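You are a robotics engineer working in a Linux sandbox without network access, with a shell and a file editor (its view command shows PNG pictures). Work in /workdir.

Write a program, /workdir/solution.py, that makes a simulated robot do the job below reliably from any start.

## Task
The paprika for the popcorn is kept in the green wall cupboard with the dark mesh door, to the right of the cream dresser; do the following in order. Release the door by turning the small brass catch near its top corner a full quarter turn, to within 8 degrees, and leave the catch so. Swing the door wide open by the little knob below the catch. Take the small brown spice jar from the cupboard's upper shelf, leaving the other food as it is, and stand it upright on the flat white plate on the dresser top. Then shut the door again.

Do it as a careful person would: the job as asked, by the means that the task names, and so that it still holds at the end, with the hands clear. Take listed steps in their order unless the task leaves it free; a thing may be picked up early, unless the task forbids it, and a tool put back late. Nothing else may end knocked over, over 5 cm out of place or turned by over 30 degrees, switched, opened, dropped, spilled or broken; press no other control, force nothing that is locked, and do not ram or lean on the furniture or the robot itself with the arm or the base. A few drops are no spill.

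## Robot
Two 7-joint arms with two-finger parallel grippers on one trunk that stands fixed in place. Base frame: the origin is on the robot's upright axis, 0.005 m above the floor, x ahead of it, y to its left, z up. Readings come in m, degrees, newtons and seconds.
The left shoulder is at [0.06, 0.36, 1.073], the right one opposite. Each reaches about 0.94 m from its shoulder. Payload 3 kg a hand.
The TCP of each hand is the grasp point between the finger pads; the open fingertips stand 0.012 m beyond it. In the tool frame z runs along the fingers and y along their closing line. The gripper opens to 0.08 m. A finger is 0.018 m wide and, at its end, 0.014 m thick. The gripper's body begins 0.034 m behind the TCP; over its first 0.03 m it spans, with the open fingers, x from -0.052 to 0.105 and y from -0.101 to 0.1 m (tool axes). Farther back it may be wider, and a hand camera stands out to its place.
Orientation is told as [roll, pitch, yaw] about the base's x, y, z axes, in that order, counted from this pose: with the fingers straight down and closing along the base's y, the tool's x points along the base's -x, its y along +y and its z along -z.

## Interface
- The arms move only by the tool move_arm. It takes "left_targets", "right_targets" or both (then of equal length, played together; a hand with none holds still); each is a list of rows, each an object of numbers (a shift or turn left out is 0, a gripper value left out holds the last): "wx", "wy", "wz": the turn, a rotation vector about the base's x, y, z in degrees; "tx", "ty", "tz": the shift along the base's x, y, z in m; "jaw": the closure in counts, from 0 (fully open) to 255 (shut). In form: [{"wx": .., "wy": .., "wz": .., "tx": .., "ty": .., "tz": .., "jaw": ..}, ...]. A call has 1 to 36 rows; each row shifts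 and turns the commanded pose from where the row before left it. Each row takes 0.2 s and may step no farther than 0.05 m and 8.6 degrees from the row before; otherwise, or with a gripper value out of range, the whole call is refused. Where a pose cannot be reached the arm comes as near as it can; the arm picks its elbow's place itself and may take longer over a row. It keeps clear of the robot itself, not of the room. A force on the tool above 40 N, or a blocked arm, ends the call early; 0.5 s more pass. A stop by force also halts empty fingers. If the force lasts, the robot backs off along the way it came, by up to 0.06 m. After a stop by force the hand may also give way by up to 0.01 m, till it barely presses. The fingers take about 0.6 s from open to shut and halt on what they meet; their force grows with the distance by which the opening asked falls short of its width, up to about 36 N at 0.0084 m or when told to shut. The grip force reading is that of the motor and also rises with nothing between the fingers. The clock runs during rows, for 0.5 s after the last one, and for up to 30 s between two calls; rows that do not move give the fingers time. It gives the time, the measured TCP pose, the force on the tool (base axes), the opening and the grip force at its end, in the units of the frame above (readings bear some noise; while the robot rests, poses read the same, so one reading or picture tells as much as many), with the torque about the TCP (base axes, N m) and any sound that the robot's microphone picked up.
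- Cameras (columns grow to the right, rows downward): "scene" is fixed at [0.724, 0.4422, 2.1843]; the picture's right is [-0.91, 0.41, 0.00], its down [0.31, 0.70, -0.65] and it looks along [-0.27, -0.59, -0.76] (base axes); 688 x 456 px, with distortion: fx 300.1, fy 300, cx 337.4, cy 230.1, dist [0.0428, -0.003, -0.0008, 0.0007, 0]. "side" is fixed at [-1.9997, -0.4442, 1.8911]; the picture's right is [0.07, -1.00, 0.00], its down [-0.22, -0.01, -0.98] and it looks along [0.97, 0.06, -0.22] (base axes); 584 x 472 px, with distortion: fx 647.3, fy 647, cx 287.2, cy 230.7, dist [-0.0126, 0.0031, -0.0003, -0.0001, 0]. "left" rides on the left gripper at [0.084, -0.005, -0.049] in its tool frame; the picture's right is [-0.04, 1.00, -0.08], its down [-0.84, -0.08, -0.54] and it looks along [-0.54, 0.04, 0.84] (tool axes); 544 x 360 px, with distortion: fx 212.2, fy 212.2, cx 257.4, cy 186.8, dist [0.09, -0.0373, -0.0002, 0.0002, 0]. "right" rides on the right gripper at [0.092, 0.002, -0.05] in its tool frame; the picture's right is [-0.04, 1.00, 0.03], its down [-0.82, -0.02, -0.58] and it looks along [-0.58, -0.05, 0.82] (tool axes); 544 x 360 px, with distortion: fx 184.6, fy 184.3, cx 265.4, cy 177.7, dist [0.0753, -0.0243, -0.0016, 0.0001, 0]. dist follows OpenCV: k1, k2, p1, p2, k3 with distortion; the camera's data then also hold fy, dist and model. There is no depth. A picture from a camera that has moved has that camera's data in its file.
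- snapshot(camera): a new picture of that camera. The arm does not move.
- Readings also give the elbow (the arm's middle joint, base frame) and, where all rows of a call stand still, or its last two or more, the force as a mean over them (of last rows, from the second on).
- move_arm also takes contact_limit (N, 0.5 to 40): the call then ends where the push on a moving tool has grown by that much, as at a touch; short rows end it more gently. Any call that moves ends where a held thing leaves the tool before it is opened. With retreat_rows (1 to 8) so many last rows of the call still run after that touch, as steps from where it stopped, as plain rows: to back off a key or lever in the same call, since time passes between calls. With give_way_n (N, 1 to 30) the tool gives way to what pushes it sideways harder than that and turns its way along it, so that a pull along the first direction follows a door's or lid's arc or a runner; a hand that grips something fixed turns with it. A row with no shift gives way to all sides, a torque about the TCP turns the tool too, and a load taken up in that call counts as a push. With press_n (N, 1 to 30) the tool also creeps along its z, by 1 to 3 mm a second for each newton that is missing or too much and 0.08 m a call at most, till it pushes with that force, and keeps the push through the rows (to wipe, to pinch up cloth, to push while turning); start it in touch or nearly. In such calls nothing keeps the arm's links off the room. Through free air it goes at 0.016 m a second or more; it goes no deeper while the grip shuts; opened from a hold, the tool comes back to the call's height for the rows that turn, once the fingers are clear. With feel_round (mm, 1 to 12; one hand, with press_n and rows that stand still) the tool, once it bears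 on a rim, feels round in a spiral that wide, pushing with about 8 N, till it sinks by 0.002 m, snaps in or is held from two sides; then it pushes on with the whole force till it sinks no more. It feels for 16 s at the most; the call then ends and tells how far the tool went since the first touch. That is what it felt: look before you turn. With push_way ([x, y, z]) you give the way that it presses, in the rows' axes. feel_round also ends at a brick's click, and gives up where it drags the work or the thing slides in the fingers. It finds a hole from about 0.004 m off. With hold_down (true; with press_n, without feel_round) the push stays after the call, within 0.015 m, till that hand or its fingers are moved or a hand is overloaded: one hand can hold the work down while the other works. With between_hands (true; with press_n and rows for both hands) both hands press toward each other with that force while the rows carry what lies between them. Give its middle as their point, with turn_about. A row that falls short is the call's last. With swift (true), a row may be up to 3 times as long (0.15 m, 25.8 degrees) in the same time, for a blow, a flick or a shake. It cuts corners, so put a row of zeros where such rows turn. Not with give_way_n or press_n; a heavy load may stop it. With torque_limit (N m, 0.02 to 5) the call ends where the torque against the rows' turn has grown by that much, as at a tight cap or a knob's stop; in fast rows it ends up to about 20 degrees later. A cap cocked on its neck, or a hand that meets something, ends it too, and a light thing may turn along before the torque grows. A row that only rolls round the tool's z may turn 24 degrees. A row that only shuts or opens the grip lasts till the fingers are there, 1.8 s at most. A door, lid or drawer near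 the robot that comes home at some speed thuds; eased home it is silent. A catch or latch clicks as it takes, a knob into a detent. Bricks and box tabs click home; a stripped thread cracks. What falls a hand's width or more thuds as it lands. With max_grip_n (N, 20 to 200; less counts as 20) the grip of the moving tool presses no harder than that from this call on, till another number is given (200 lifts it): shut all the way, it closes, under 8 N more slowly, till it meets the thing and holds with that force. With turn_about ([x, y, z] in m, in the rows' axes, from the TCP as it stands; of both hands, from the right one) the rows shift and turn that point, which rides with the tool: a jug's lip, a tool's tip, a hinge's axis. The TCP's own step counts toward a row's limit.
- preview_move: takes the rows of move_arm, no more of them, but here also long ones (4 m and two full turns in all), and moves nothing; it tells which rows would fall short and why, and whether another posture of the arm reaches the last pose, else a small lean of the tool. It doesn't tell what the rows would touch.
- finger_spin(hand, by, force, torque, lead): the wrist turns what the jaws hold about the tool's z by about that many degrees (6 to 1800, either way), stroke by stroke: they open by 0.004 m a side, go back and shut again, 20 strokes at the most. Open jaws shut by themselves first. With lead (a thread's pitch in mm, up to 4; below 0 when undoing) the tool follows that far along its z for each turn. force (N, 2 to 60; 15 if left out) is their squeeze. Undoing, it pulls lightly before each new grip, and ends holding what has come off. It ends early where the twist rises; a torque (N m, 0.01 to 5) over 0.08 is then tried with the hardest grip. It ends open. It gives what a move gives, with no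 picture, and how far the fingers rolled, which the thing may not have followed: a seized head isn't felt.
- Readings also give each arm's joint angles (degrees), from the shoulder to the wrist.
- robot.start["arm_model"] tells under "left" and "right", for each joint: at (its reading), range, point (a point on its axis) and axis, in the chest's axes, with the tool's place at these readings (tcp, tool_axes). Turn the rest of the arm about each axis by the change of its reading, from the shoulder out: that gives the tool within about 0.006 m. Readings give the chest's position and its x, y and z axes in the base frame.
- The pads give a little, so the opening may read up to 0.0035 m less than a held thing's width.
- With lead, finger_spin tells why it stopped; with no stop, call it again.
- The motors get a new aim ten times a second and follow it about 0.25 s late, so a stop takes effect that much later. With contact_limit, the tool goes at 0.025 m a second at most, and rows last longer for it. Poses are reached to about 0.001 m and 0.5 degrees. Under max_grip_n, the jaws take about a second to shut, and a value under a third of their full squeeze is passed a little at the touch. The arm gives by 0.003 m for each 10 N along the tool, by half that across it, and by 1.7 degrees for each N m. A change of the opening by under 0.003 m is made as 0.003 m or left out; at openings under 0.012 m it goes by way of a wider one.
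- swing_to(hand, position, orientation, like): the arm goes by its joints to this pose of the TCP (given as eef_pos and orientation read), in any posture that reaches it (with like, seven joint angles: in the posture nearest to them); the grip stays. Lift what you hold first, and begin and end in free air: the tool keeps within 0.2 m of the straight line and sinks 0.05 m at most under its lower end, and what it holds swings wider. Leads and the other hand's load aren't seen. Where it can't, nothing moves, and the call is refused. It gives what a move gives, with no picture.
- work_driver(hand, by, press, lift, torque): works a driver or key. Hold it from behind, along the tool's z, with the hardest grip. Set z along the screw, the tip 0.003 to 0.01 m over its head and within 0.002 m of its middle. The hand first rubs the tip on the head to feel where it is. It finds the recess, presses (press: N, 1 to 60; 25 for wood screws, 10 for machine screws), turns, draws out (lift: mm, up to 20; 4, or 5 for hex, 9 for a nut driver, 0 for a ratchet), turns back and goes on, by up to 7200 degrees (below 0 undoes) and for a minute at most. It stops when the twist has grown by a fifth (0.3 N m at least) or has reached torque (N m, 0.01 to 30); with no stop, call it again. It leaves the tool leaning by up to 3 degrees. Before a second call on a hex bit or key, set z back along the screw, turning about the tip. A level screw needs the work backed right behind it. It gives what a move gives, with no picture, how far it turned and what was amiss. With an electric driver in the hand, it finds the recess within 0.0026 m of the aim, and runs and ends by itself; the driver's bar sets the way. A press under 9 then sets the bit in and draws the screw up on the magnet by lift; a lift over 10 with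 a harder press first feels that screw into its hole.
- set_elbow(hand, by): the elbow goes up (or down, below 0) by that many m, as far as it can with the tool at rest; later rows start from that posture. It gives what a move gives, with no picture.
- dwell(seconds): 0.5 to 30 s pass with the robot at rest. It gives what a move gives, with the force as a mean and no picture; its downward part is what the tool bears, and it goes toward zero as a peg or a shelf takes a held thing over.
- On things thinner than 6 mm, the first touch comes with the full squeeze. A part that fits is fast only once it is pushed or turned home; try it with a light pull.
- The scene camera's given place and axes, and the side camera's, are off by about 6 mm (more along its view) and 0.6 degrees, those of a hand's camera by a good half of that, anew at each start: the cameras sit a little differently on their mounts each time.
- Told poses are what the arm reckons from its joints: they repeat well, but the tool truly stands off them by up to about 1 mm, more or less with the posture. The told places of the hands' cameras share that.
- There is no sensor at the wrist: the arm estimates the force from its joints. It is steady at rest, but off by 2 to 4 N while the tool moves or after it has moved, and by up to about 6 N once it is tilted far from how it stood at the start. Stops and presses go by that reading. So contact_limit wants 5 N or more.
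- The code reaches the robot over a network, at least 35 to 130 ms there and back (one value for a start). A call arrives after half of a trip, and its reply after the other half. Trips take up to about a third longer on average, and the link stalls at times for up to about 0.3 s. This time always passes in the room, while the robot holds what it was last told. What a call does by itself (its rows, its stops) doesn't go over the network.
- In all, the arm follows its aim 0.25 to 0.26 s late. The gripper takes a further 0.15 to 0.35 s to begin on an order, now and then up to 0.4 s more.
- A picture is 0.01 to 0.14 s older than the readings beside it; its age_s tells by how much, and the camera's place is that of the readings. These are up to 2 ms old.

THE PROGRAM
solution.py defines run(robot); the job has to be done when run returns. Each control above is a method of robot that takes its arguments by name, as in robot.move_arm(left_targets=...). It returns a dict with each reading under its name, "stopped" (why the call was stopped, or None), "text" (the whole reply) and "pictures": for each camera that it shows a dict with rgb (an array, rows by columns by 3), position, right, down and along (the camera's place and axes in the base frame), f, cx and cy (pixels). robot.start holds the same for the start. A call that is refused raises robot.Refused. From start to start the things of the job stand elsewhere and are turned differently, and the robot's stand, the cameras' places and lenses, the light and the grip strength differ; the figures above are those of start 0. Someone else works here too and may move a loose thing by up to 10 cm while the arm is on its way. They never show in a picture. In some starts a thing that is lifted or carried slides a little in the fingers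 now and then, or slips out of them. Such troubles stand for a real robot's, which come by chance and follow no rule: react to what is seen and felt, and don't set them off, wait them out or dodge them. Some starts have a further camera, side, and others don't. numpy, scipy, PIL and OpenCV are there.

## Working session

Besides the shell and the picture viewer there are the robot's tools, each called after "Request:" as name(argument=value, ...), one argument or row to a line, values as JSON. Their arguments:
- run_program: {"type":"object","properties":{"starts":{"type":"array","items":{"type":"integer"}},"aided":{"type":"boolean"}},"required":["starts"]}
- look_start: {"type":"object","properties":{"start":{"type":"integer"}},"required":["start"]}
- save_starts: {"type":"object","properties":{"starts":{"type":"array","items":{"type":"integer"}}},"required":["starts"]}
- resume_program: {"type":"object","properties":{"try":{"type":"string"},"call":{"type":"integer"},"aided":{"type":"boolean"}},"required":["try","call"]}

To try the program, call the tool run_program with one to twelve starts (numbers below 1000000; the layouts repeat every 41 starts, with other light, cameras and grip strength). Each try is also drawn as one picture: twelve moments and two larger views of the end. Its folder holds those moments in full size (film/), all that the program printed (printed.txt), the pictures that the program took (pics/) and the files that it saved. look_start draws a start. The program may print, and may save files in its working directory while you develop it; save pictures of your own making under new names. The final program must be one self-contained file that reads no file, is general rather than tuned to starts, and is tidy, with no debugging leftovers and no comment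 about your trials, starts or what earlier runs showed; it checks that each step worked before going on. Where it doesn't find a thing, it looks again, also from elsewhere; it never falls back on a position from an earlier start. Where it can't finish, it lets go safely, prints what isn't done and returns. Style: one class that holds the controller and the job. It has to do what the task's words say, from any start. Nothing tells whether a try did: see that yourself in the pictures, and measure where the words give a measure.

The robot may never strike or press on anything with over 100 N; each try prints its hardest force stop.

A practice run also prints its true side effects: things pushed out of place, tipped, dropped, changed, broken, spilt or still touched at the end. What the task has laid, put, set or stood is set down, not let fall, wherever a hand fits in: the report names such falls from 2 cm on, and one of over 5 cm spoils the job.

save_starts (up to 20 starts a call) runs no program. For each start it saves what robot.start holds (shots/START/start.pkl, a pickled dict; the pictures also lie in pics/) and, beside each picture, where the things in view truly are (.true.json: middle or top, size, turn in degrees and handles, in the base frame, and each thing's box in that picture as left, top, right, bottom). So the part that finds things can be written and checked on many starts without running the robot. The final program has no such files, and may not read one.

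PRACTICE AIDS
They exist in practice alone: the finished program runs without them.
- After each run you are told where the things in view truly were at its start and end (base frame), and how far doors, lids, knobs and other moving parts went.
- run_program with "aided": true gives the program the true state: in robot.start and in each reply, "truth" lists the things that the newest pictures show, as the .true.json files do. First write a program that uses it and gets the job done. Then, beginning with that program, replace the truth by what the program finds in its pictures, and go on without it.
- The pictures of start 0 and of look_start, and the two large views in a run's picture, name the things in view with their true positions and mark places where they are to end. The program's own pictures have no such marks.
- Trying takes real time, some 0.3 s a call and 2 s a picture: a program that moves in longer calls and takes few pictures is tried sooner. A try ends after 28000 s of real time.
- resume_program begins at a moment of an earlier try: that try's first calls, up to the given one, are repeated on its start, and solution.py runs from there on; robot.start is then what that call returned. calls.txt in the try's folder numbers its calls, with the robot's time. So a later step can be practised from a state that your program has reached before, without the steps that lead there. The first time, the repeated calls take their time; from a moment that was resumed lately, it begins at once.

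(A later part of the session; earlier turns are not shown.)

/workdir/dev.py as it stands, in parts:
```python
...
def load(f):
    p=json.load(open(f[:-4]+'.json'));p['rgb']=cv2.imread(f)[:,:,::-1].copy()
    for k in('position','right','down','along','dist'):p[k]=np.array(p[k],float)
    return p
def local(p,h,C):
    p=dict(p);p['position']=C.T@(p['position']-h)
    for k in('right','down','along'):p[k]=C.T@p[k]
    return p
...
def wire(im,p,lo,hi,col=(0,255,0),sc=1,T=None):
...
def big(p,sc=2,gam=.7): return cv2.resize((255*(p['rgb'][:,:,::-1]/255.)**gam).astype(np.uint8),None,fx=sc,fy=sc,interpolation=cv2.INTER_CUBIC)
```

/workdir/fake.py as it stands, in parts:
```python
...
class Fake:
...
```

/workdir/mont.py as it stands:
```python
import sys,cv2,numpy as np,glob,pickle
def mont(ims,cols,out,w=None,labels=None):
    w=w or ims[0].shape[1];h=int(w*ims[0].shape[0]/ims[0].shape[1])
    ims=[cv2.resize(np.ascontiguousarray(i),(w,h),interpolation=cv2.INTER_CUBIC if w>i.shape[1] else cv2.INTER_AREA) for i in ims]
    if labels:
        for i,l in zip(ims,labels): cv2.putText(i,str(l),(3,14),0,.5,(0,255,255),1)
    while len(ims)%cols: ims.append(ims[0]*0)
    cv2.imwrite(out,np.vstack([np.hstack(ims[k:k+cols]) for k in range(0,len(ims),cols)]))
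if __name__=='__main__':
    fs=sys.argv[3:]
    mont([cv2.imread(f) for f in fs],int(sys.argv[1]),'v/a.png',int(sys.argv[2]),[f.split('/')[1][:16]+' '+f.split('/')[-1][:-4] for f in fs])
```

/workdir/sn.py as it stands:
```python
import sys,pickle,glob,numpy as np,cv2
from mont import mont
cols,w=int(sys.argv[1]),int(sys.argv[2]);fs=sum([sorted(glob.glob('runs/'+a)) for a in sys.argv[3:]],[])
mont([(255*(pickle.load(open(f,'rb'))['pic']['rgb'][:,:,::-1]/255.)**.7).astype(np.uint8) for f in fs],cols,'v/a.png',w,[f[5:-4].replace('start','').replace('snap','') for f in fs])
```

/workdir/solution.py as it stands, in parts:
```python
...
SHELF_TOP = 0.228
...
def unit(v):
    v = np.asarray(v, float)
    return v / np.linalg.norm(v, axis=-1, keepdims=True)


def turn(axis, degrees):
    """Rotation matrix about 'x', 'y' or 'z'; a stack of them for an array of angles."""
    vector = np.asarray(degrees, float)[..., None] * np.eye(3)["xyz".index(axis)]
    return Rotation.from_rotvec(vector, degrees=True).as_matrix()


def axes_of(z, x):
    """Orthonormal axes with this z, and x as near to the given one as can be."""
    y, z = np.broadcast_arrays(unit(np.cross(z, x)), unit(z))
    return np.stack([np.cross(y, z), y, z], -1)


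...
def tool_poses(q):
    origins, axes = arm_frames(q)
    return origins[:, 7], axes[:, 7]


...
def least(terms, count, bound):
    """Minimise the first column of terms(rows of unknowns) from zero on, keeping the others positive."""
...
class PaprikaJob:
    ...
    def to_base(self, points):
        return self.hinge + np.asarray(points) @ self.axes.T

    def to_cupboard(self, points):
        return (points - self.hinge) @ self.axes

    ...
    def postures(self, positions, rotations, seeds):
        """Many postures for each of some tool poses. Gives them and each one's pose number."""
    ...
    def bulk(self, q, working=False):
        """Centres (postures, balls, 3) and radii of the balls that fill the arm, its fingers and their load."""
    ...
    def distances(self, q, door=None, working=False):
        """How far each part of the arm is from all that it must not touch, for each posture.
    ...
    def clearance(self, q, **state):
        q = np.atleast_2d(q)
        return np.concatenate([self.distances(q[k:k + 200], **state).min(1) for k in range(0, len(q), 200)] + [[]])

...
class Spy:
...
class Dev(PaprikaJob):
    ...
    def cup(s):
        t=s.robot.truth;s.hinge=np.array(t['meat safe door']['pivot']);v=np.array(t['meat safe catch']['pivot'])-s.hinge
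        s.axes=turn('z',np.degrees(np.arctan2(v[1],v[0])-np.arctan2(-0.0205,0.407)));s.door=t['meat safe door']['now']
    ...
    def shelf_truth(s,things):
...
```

View /workdir/v/a.png

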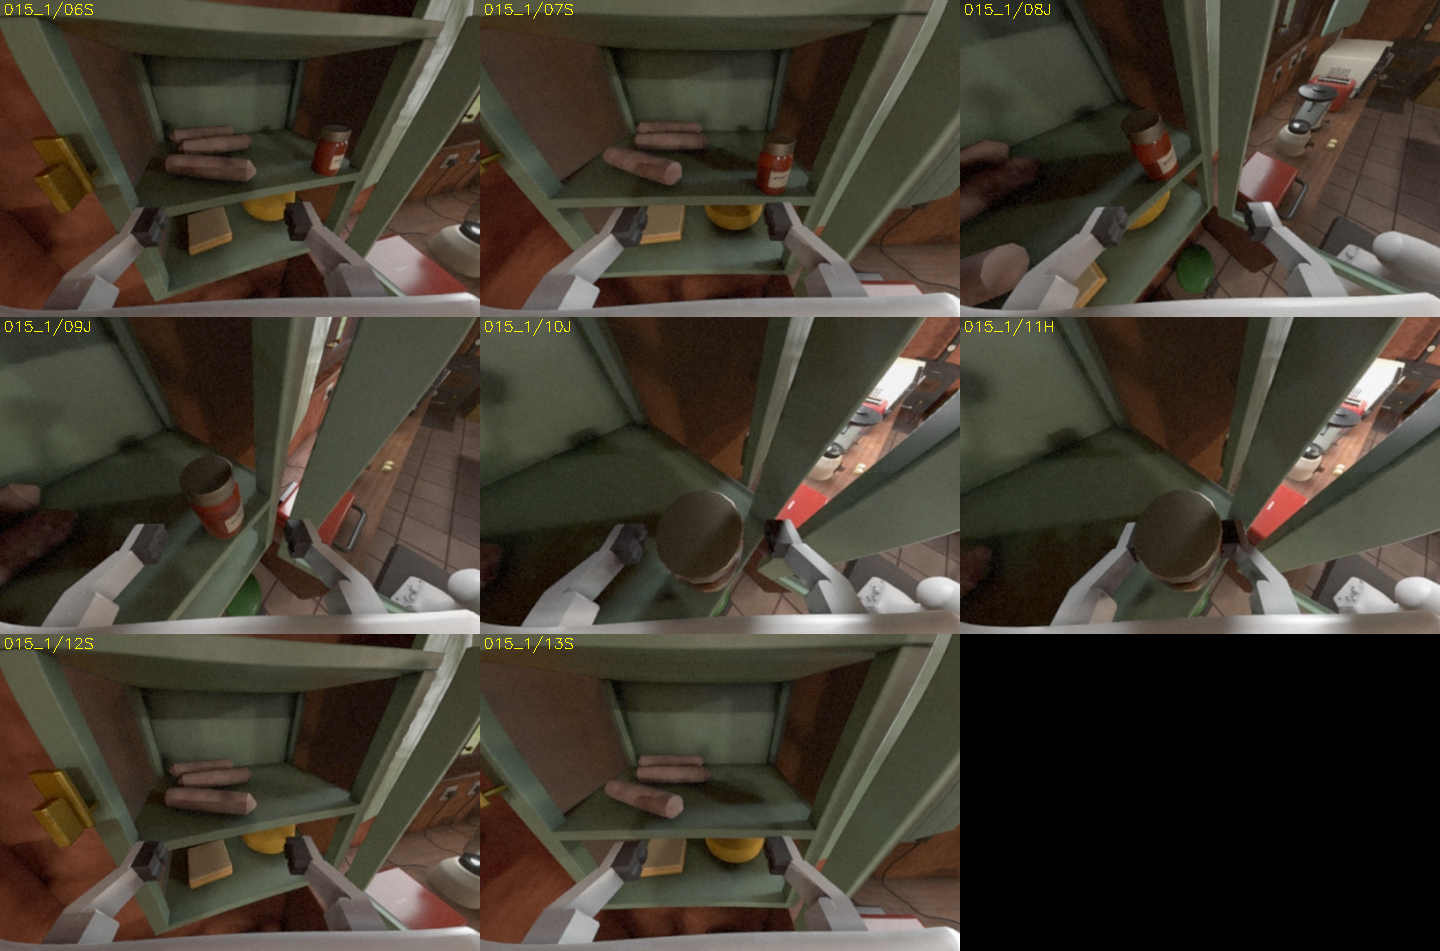

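```bash
cd /workdir && cat > st6.py <<'E'
import solution as M, fake, numpy as np,json,glob,time,sys,pickle
from solution import *
def setup(i,run='015'):
    j=M.Dev(M.Spy(fake.Fake(M,i)));j.cup();j.door=104.6
    f=sorted(glob.glob(f'runs/{run}_start{i}/snap*S.pkl'))
    j.shelf_truth(pickle.load(open(f[-1],'rb'))['truth'] if f else sum([json.load(open(f))['things'] for f in glob.glob(f'shots/{i}/pics/*.true.json')],[]));return j
def study(j,askew,c,gap=.08,n=8,verbose=True):
    j.reading=dict(j.reading);j.reading['right_finger_gap']=gap
    jar=j.jar;j.jar=None;height=jar[3]
    def terms(q):
        position, rotation = tool_poses(q)
        position, rotation = j.to_cupboard(position), j.axes.T @ rotation
        across=unit(rotation[:,:2,1]);ahead=np.c_[across[:,1],-across[:,0]];ahead*=np.sign((ahead*rotation[:,:2,2]).sum(1))[:,None]
        to_jar = jar[:2] - position[:, :2]
        short, aside = (to_jar * ahead).sum(1), (to_jar * across).sum(1)
        steep, roll = -rotation[:, 2, 2], rotation[:, 2, 1]
        level = position[:, 2] - 0.008 * steep - SHELF_TOP
        return np.c_[short,j.distances(q)-c, .005 - aside, .005 + aside, 0.05 * (askew - roll),0.05 * (askew + roll), level - 0.2 * height, 0.95 * height - level]
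    yaw, pitch = j.rng.uniform([-70, -20], [50, 45], (600, 2)).T
    rotations = j.axes @ turn("z", yaw) @ turn("x", pitch) @ axes_of([0, -1, 0], [0, 0, 1])
    middle = j.to_base(np.r_[max(jar[0],.1),max(jar[1],-.12), SHELF_TOP + 0.7 * height])
    q, _ = j.postures(middle - 0.01 * rotations[:, :, 2], rotations, 4)
    q = q[np.argsort(-j.clearance(q))];g=[]
    while len(q) and len(g) < n:
        change, cost = least(lambda changes: terms(q[0] + changes), 7, 1.2)
        g.append((cost, q[0] + change));q = q[np.abs(q - q[0]).max(1) > 0.7]
    g.sort(key=lambda a:a[0]);cost,q=g[0];R=j.axes.T@tool_poses(q)[1][0];d=j.distances(q)[0];act=np.flatnonzero(d<c+5e-4);P,r=j.bulk(q);P=j.to_cupboard(P[0])
    if verbose:
        print(f'askew {askew} c {c} short {cost:.3f}',np.degrees(q).round(),'z',R[:,2].round(2),'roll',R[2,1].round(2),'others',np.round([a[0] for a in g[1:4]],3))
        print('     ',[(int(j.ball_frame[k]) if k<len(j.ball_frame) else 'F',*P[k].round(2).tolist()) if k<len(P) else int(k-len(P)) for k in act])
    j.jar=jar;return cost,q
if __name__=='__main__':
  for i in map(int,sys.argv[1:]):
    j=setup(i);print('==',i,j.hinge,j.jar)
    for a in(.1,.5,.75): study(j,a,.004,.065)
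E
export OMP_NUM_THREADS=1 OPENBLAS_NUM_THREADS=1; python st6.py 3 9 > /tmp/a & python st6.py 13 19 > /tmp/b; wait; cat /tmp/a /tmp/b
```

```text
== 3 [ 0.309 -0.828  1.198] [ 0.1534 -0.2499  0.021   0.077 ]
askew 0.1 c 0.004 short 0.049 [ -19.   70. -124.   60.  101.   60. -188.] z [ 0.25 -0.91 -0.34] roll -0.05 others [0.049 0.049 0.049]
      [(2, -0.0, 0.33, 0.0), (2, -0.01, 0.32, -0.03), (2, -0.0, 0.3, -0.03), (5, 0.09, 0.02, 0.27), (7, 0.17, -0.12, 0.31), (7, 0.14, -0.12, 0.26)]
askew 0.5 c 0.004 short 0.049 [ -19.   70. -124.   59.   97.   60. -182.] z [ 0.19 -0.91 -0.36] roll -0.08 others [0.049 0.049 0.049]
      [(2, -0.0, 0.33, 0.0), (2, -0.01, 0.32, -0.03), (2, -0.0, 0.3, -0.03), (5, 0.09, 0.02, 0.27), (7, 0.16, -0.12, 0.31), (7, 0.14, -0.12, 0.26)]
askew 0.75 c 0.004 short 0.049 [ -19.   70. -124.   59.   97.   60. -182.] z [ 0.19 -0.91 -0.36] roll -0.08 others [0.049 0.049 0.049]
      [(2, -0.0, 0.33, 0.0), (2, -0.02, 0.35, -0.04), (2, -0.01, 0.32, -0.03), (2, -0.0, 0.3, -0.03), (5, 0.09, 0.02, 0.27), (7, 0.16, -0.12, 0.31), (7, 0.14, -0.12, 0.26)]
== 9 [ 0.363 -0.758  1.191] [ 0.1496 -0.2441  0.0195  0.072 ]
askew 0.1 c 0.004 short 0.034 [  -8.   75. -129.   67.   99.   67. -181.] z [ 0.18 -0.89 -0.41] roll -0.1 others [0.034 0.034 0.04 ]
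      [(2, -0.01, 0.33, -0.02), (2, 0.0, 0.31, -0.01), (5, 0.1, 0.01, 0.27), (7, 0.16, -0.13, 0.3)]
askew 0.5 c 0.004 short 0.034 [  -8.   75. -129.   66.   98.   65. -177.] z [ 0.17 -0.9  -0.39] roll -0.15 others [0.034 0.034 0.04 ]
      [(2, -0.01, 0.33, -0.02), (2, 0.0, 0.31, -0.01), (5, 0.1, 0.01, 0.27), (7, 0.14, -0.13, 0.26)]
askew 0.75 c 0.004 short 0.034 [  -8.   75. -129.   66.   98.   65. -177.] z [ 0.17 -0.9  -0.39] roll -0.15 others [0.034 0.034 0.041]
      [(2, -0.01, 0.33, -0.02), (2, 0.0, 0.31, -0.01), (5, 0.1, 0.01, 0.27), (7, 0.14, -0.13, 0.26)]
== 13 [ 0.377 -0.79   1.207] [ 0.0549 -0.1742  0.022   0.083 ]
askew 0.1 c 0.004 short -1.168 [ 84.  13. -45.  66.  53.  68. -49.] z [ 0.06  0.83 -0.56] roll 0.05 others [0.029 0.047 0.048]
      [('F', 0.14, 1.0, 0.27), ('F', 0.22, 0.99, 0.26)]
askew 0.5 c 0.004 short 0.023 [  -5.   71. -124.   62.   45.   60. -117.] z [-0.44 -0.87 -0.2 ] roll -0.5 others [0.024 0.027 0.028]
      [(2, -0.02, 0.38, -0.02), (2, -0.01, 0.35, -0.01), (4, 0.19, 0.04, 0.21), (7, 0.03, -0.08, 0.24), (7, 0.05, -0.05, 0.26)]
askew 0.75 c 0.004 short 0.019 [  -5.   71. -125.   64.   51.   56. -111.] z [-0.37 -0.91 -0.18] roll -0.66 others [0.019 0.019 0.029]
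      [(2, -0.02, 0.37, -0.02), (2, -0.01, 0.35, -0.01), (4, 0.18, 0.04, 0.22), (7, 0.04, -0.09, 0.24), (7, 0.05, -0.06, 0.26), (7, 0.03, -0.09, 0.37)]
== 19 [ 0.256 -0.823  1.206] [ 0.0343 -0.2075  0.02    0.074 ]
askew 0.1 c 0.004 short 0.056 [ -18.   60. -117.   52.   38.   74. -139.] z [-0.51 -0.76 -0.39] roll -0.1 others [0.056 0.056 0.056]
      [(1, -0.05, 0.41, -0.04), (4, 0.22, 0.02, 0.26), (5, 0.19, 0.0, 0.38), (7, 0.02, -0.08, 0.31), (7, 0.08, -0.14, 0.4)]
askew 0.5 c 0.004 short 0.042 [  -9.   52. -106.   62.   28.   62. -115.] z [-0.39 -0.81 -0.44] roll -0.5 others [0.043 0.046 0.094]
      [(3, -0.02, 0.37, 0.13), (4, 0.19, 0.02, 0.26), (7, 0.02, -0.09, 0.26), (7, 0.03, -0.13, 0.37)]
askew 0.75 c 0.004 short 0.043 [ -10.   53. -107.   60.   25.   64. -112.] z [-0.45 -0.8  -0.41] roll -0.51 others [0.045 0.045 0.057]
      [(3, -0.01, 0.37, 0.12), (4, 0.19, 0.02, 0.26), (7, 0.02, -0.08, 0.27), (7, 0.03, -0.12, 0.38)]
```

```bash
cd /workdir && python sn.py 5 320 '01[45]_start*/snap00V.pkl' '01[45]_start*/snap01V.pkl' '015_start[1369]/snap0[23]A.pkl' '014_start0/snap02V.pkl' '015_start[13469]/snap*C.pkl'
```

```text
(no output)
```

View /workdir/v/a.png

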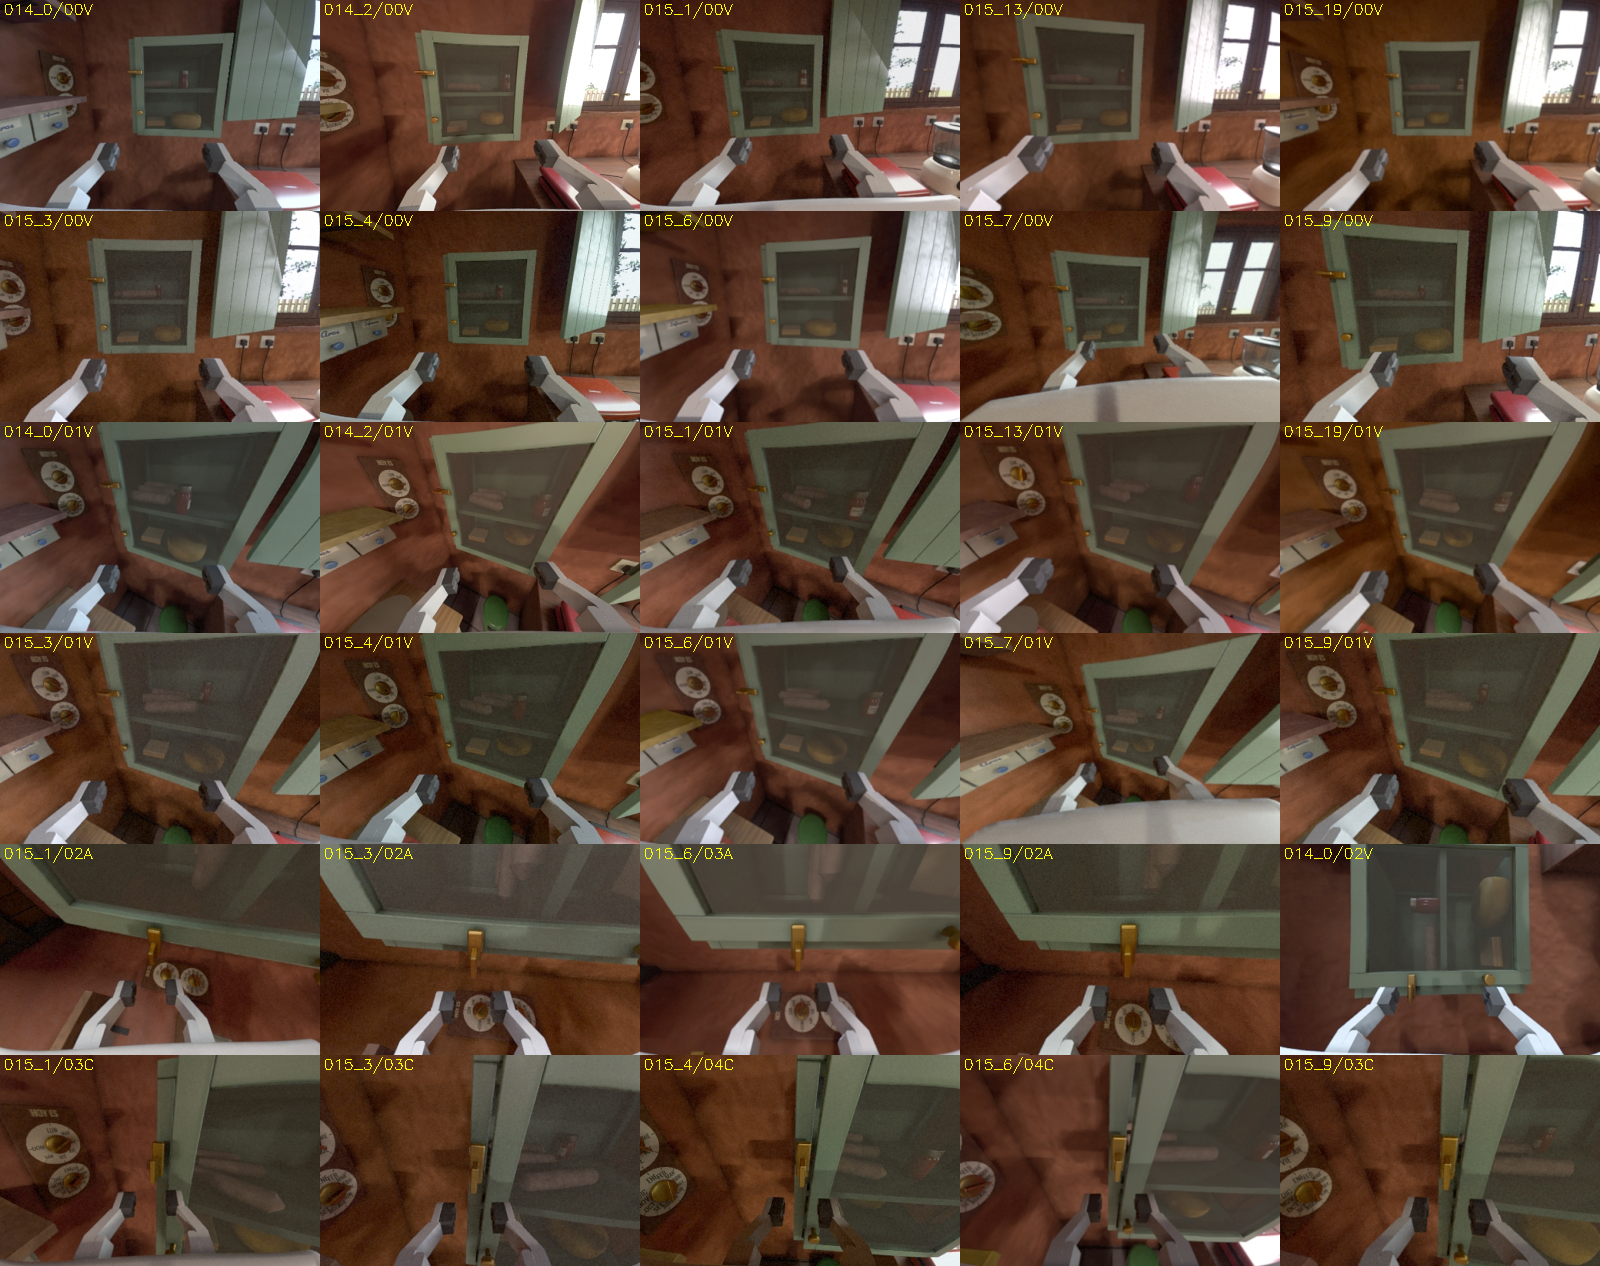

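```bash
cd /workdir && python sn.py 4 400 '01[45]_start[0234679]/snap0[6789]S.pkl' '015_start13/snap0*S.pkl' '015_start19/snap*S.pkl'
```

```text
(no output)
```

View /workdir/v/a.png

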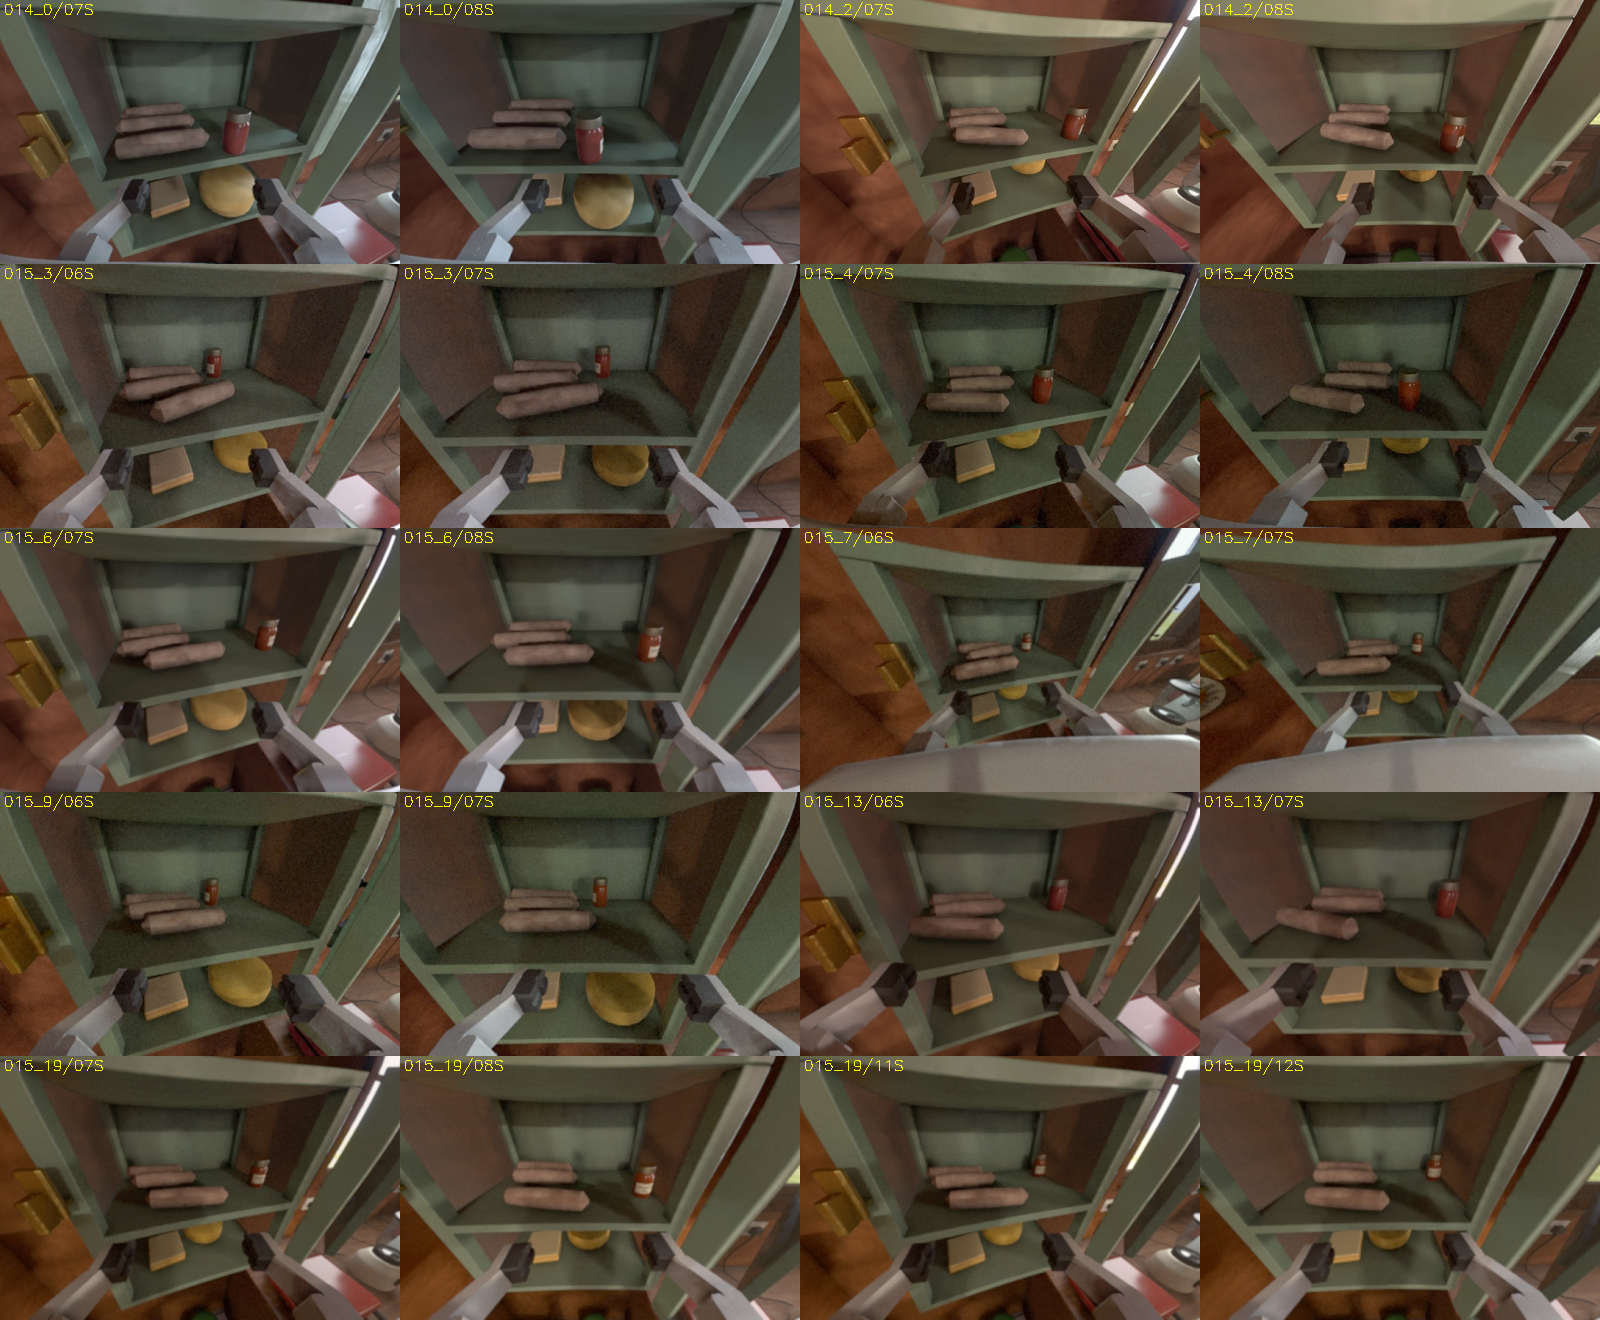

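```bash
cd /workdir && cat > e1.py <<'E'
from dev import *
import sys
ims=[]
for f in sys.argv[1:]:
    d=pickle.load(open(glob.glob('runs/'+f)[0],'rb'));h,C=cup(int(f.split('start')[1].split('/')[0]));p=local(d['pic'],h,C)
    im=big(p,2)
    wire(im,p,[0,-.018,0],[.392,0,.44],(0,255,0),2);wire(im,p,[.035,-.008,.035],[.357,0,.405],(255,255,0),2);wire(im,p,[.392,-.044,0],[.416,-.02,.44],(0,255,255),2)
    ims.append(cv2.addWeighted(im,.4,big(p,2),.6,0))
mont(ims,2,'v/a.png',800)
E
python e1.py 014_start0/snap02V.pkl 015_start6/snap03A.pkl 015_start6/snap04C.pkl 015_start6/snap05A.pkl
```

```text
(no output)
```

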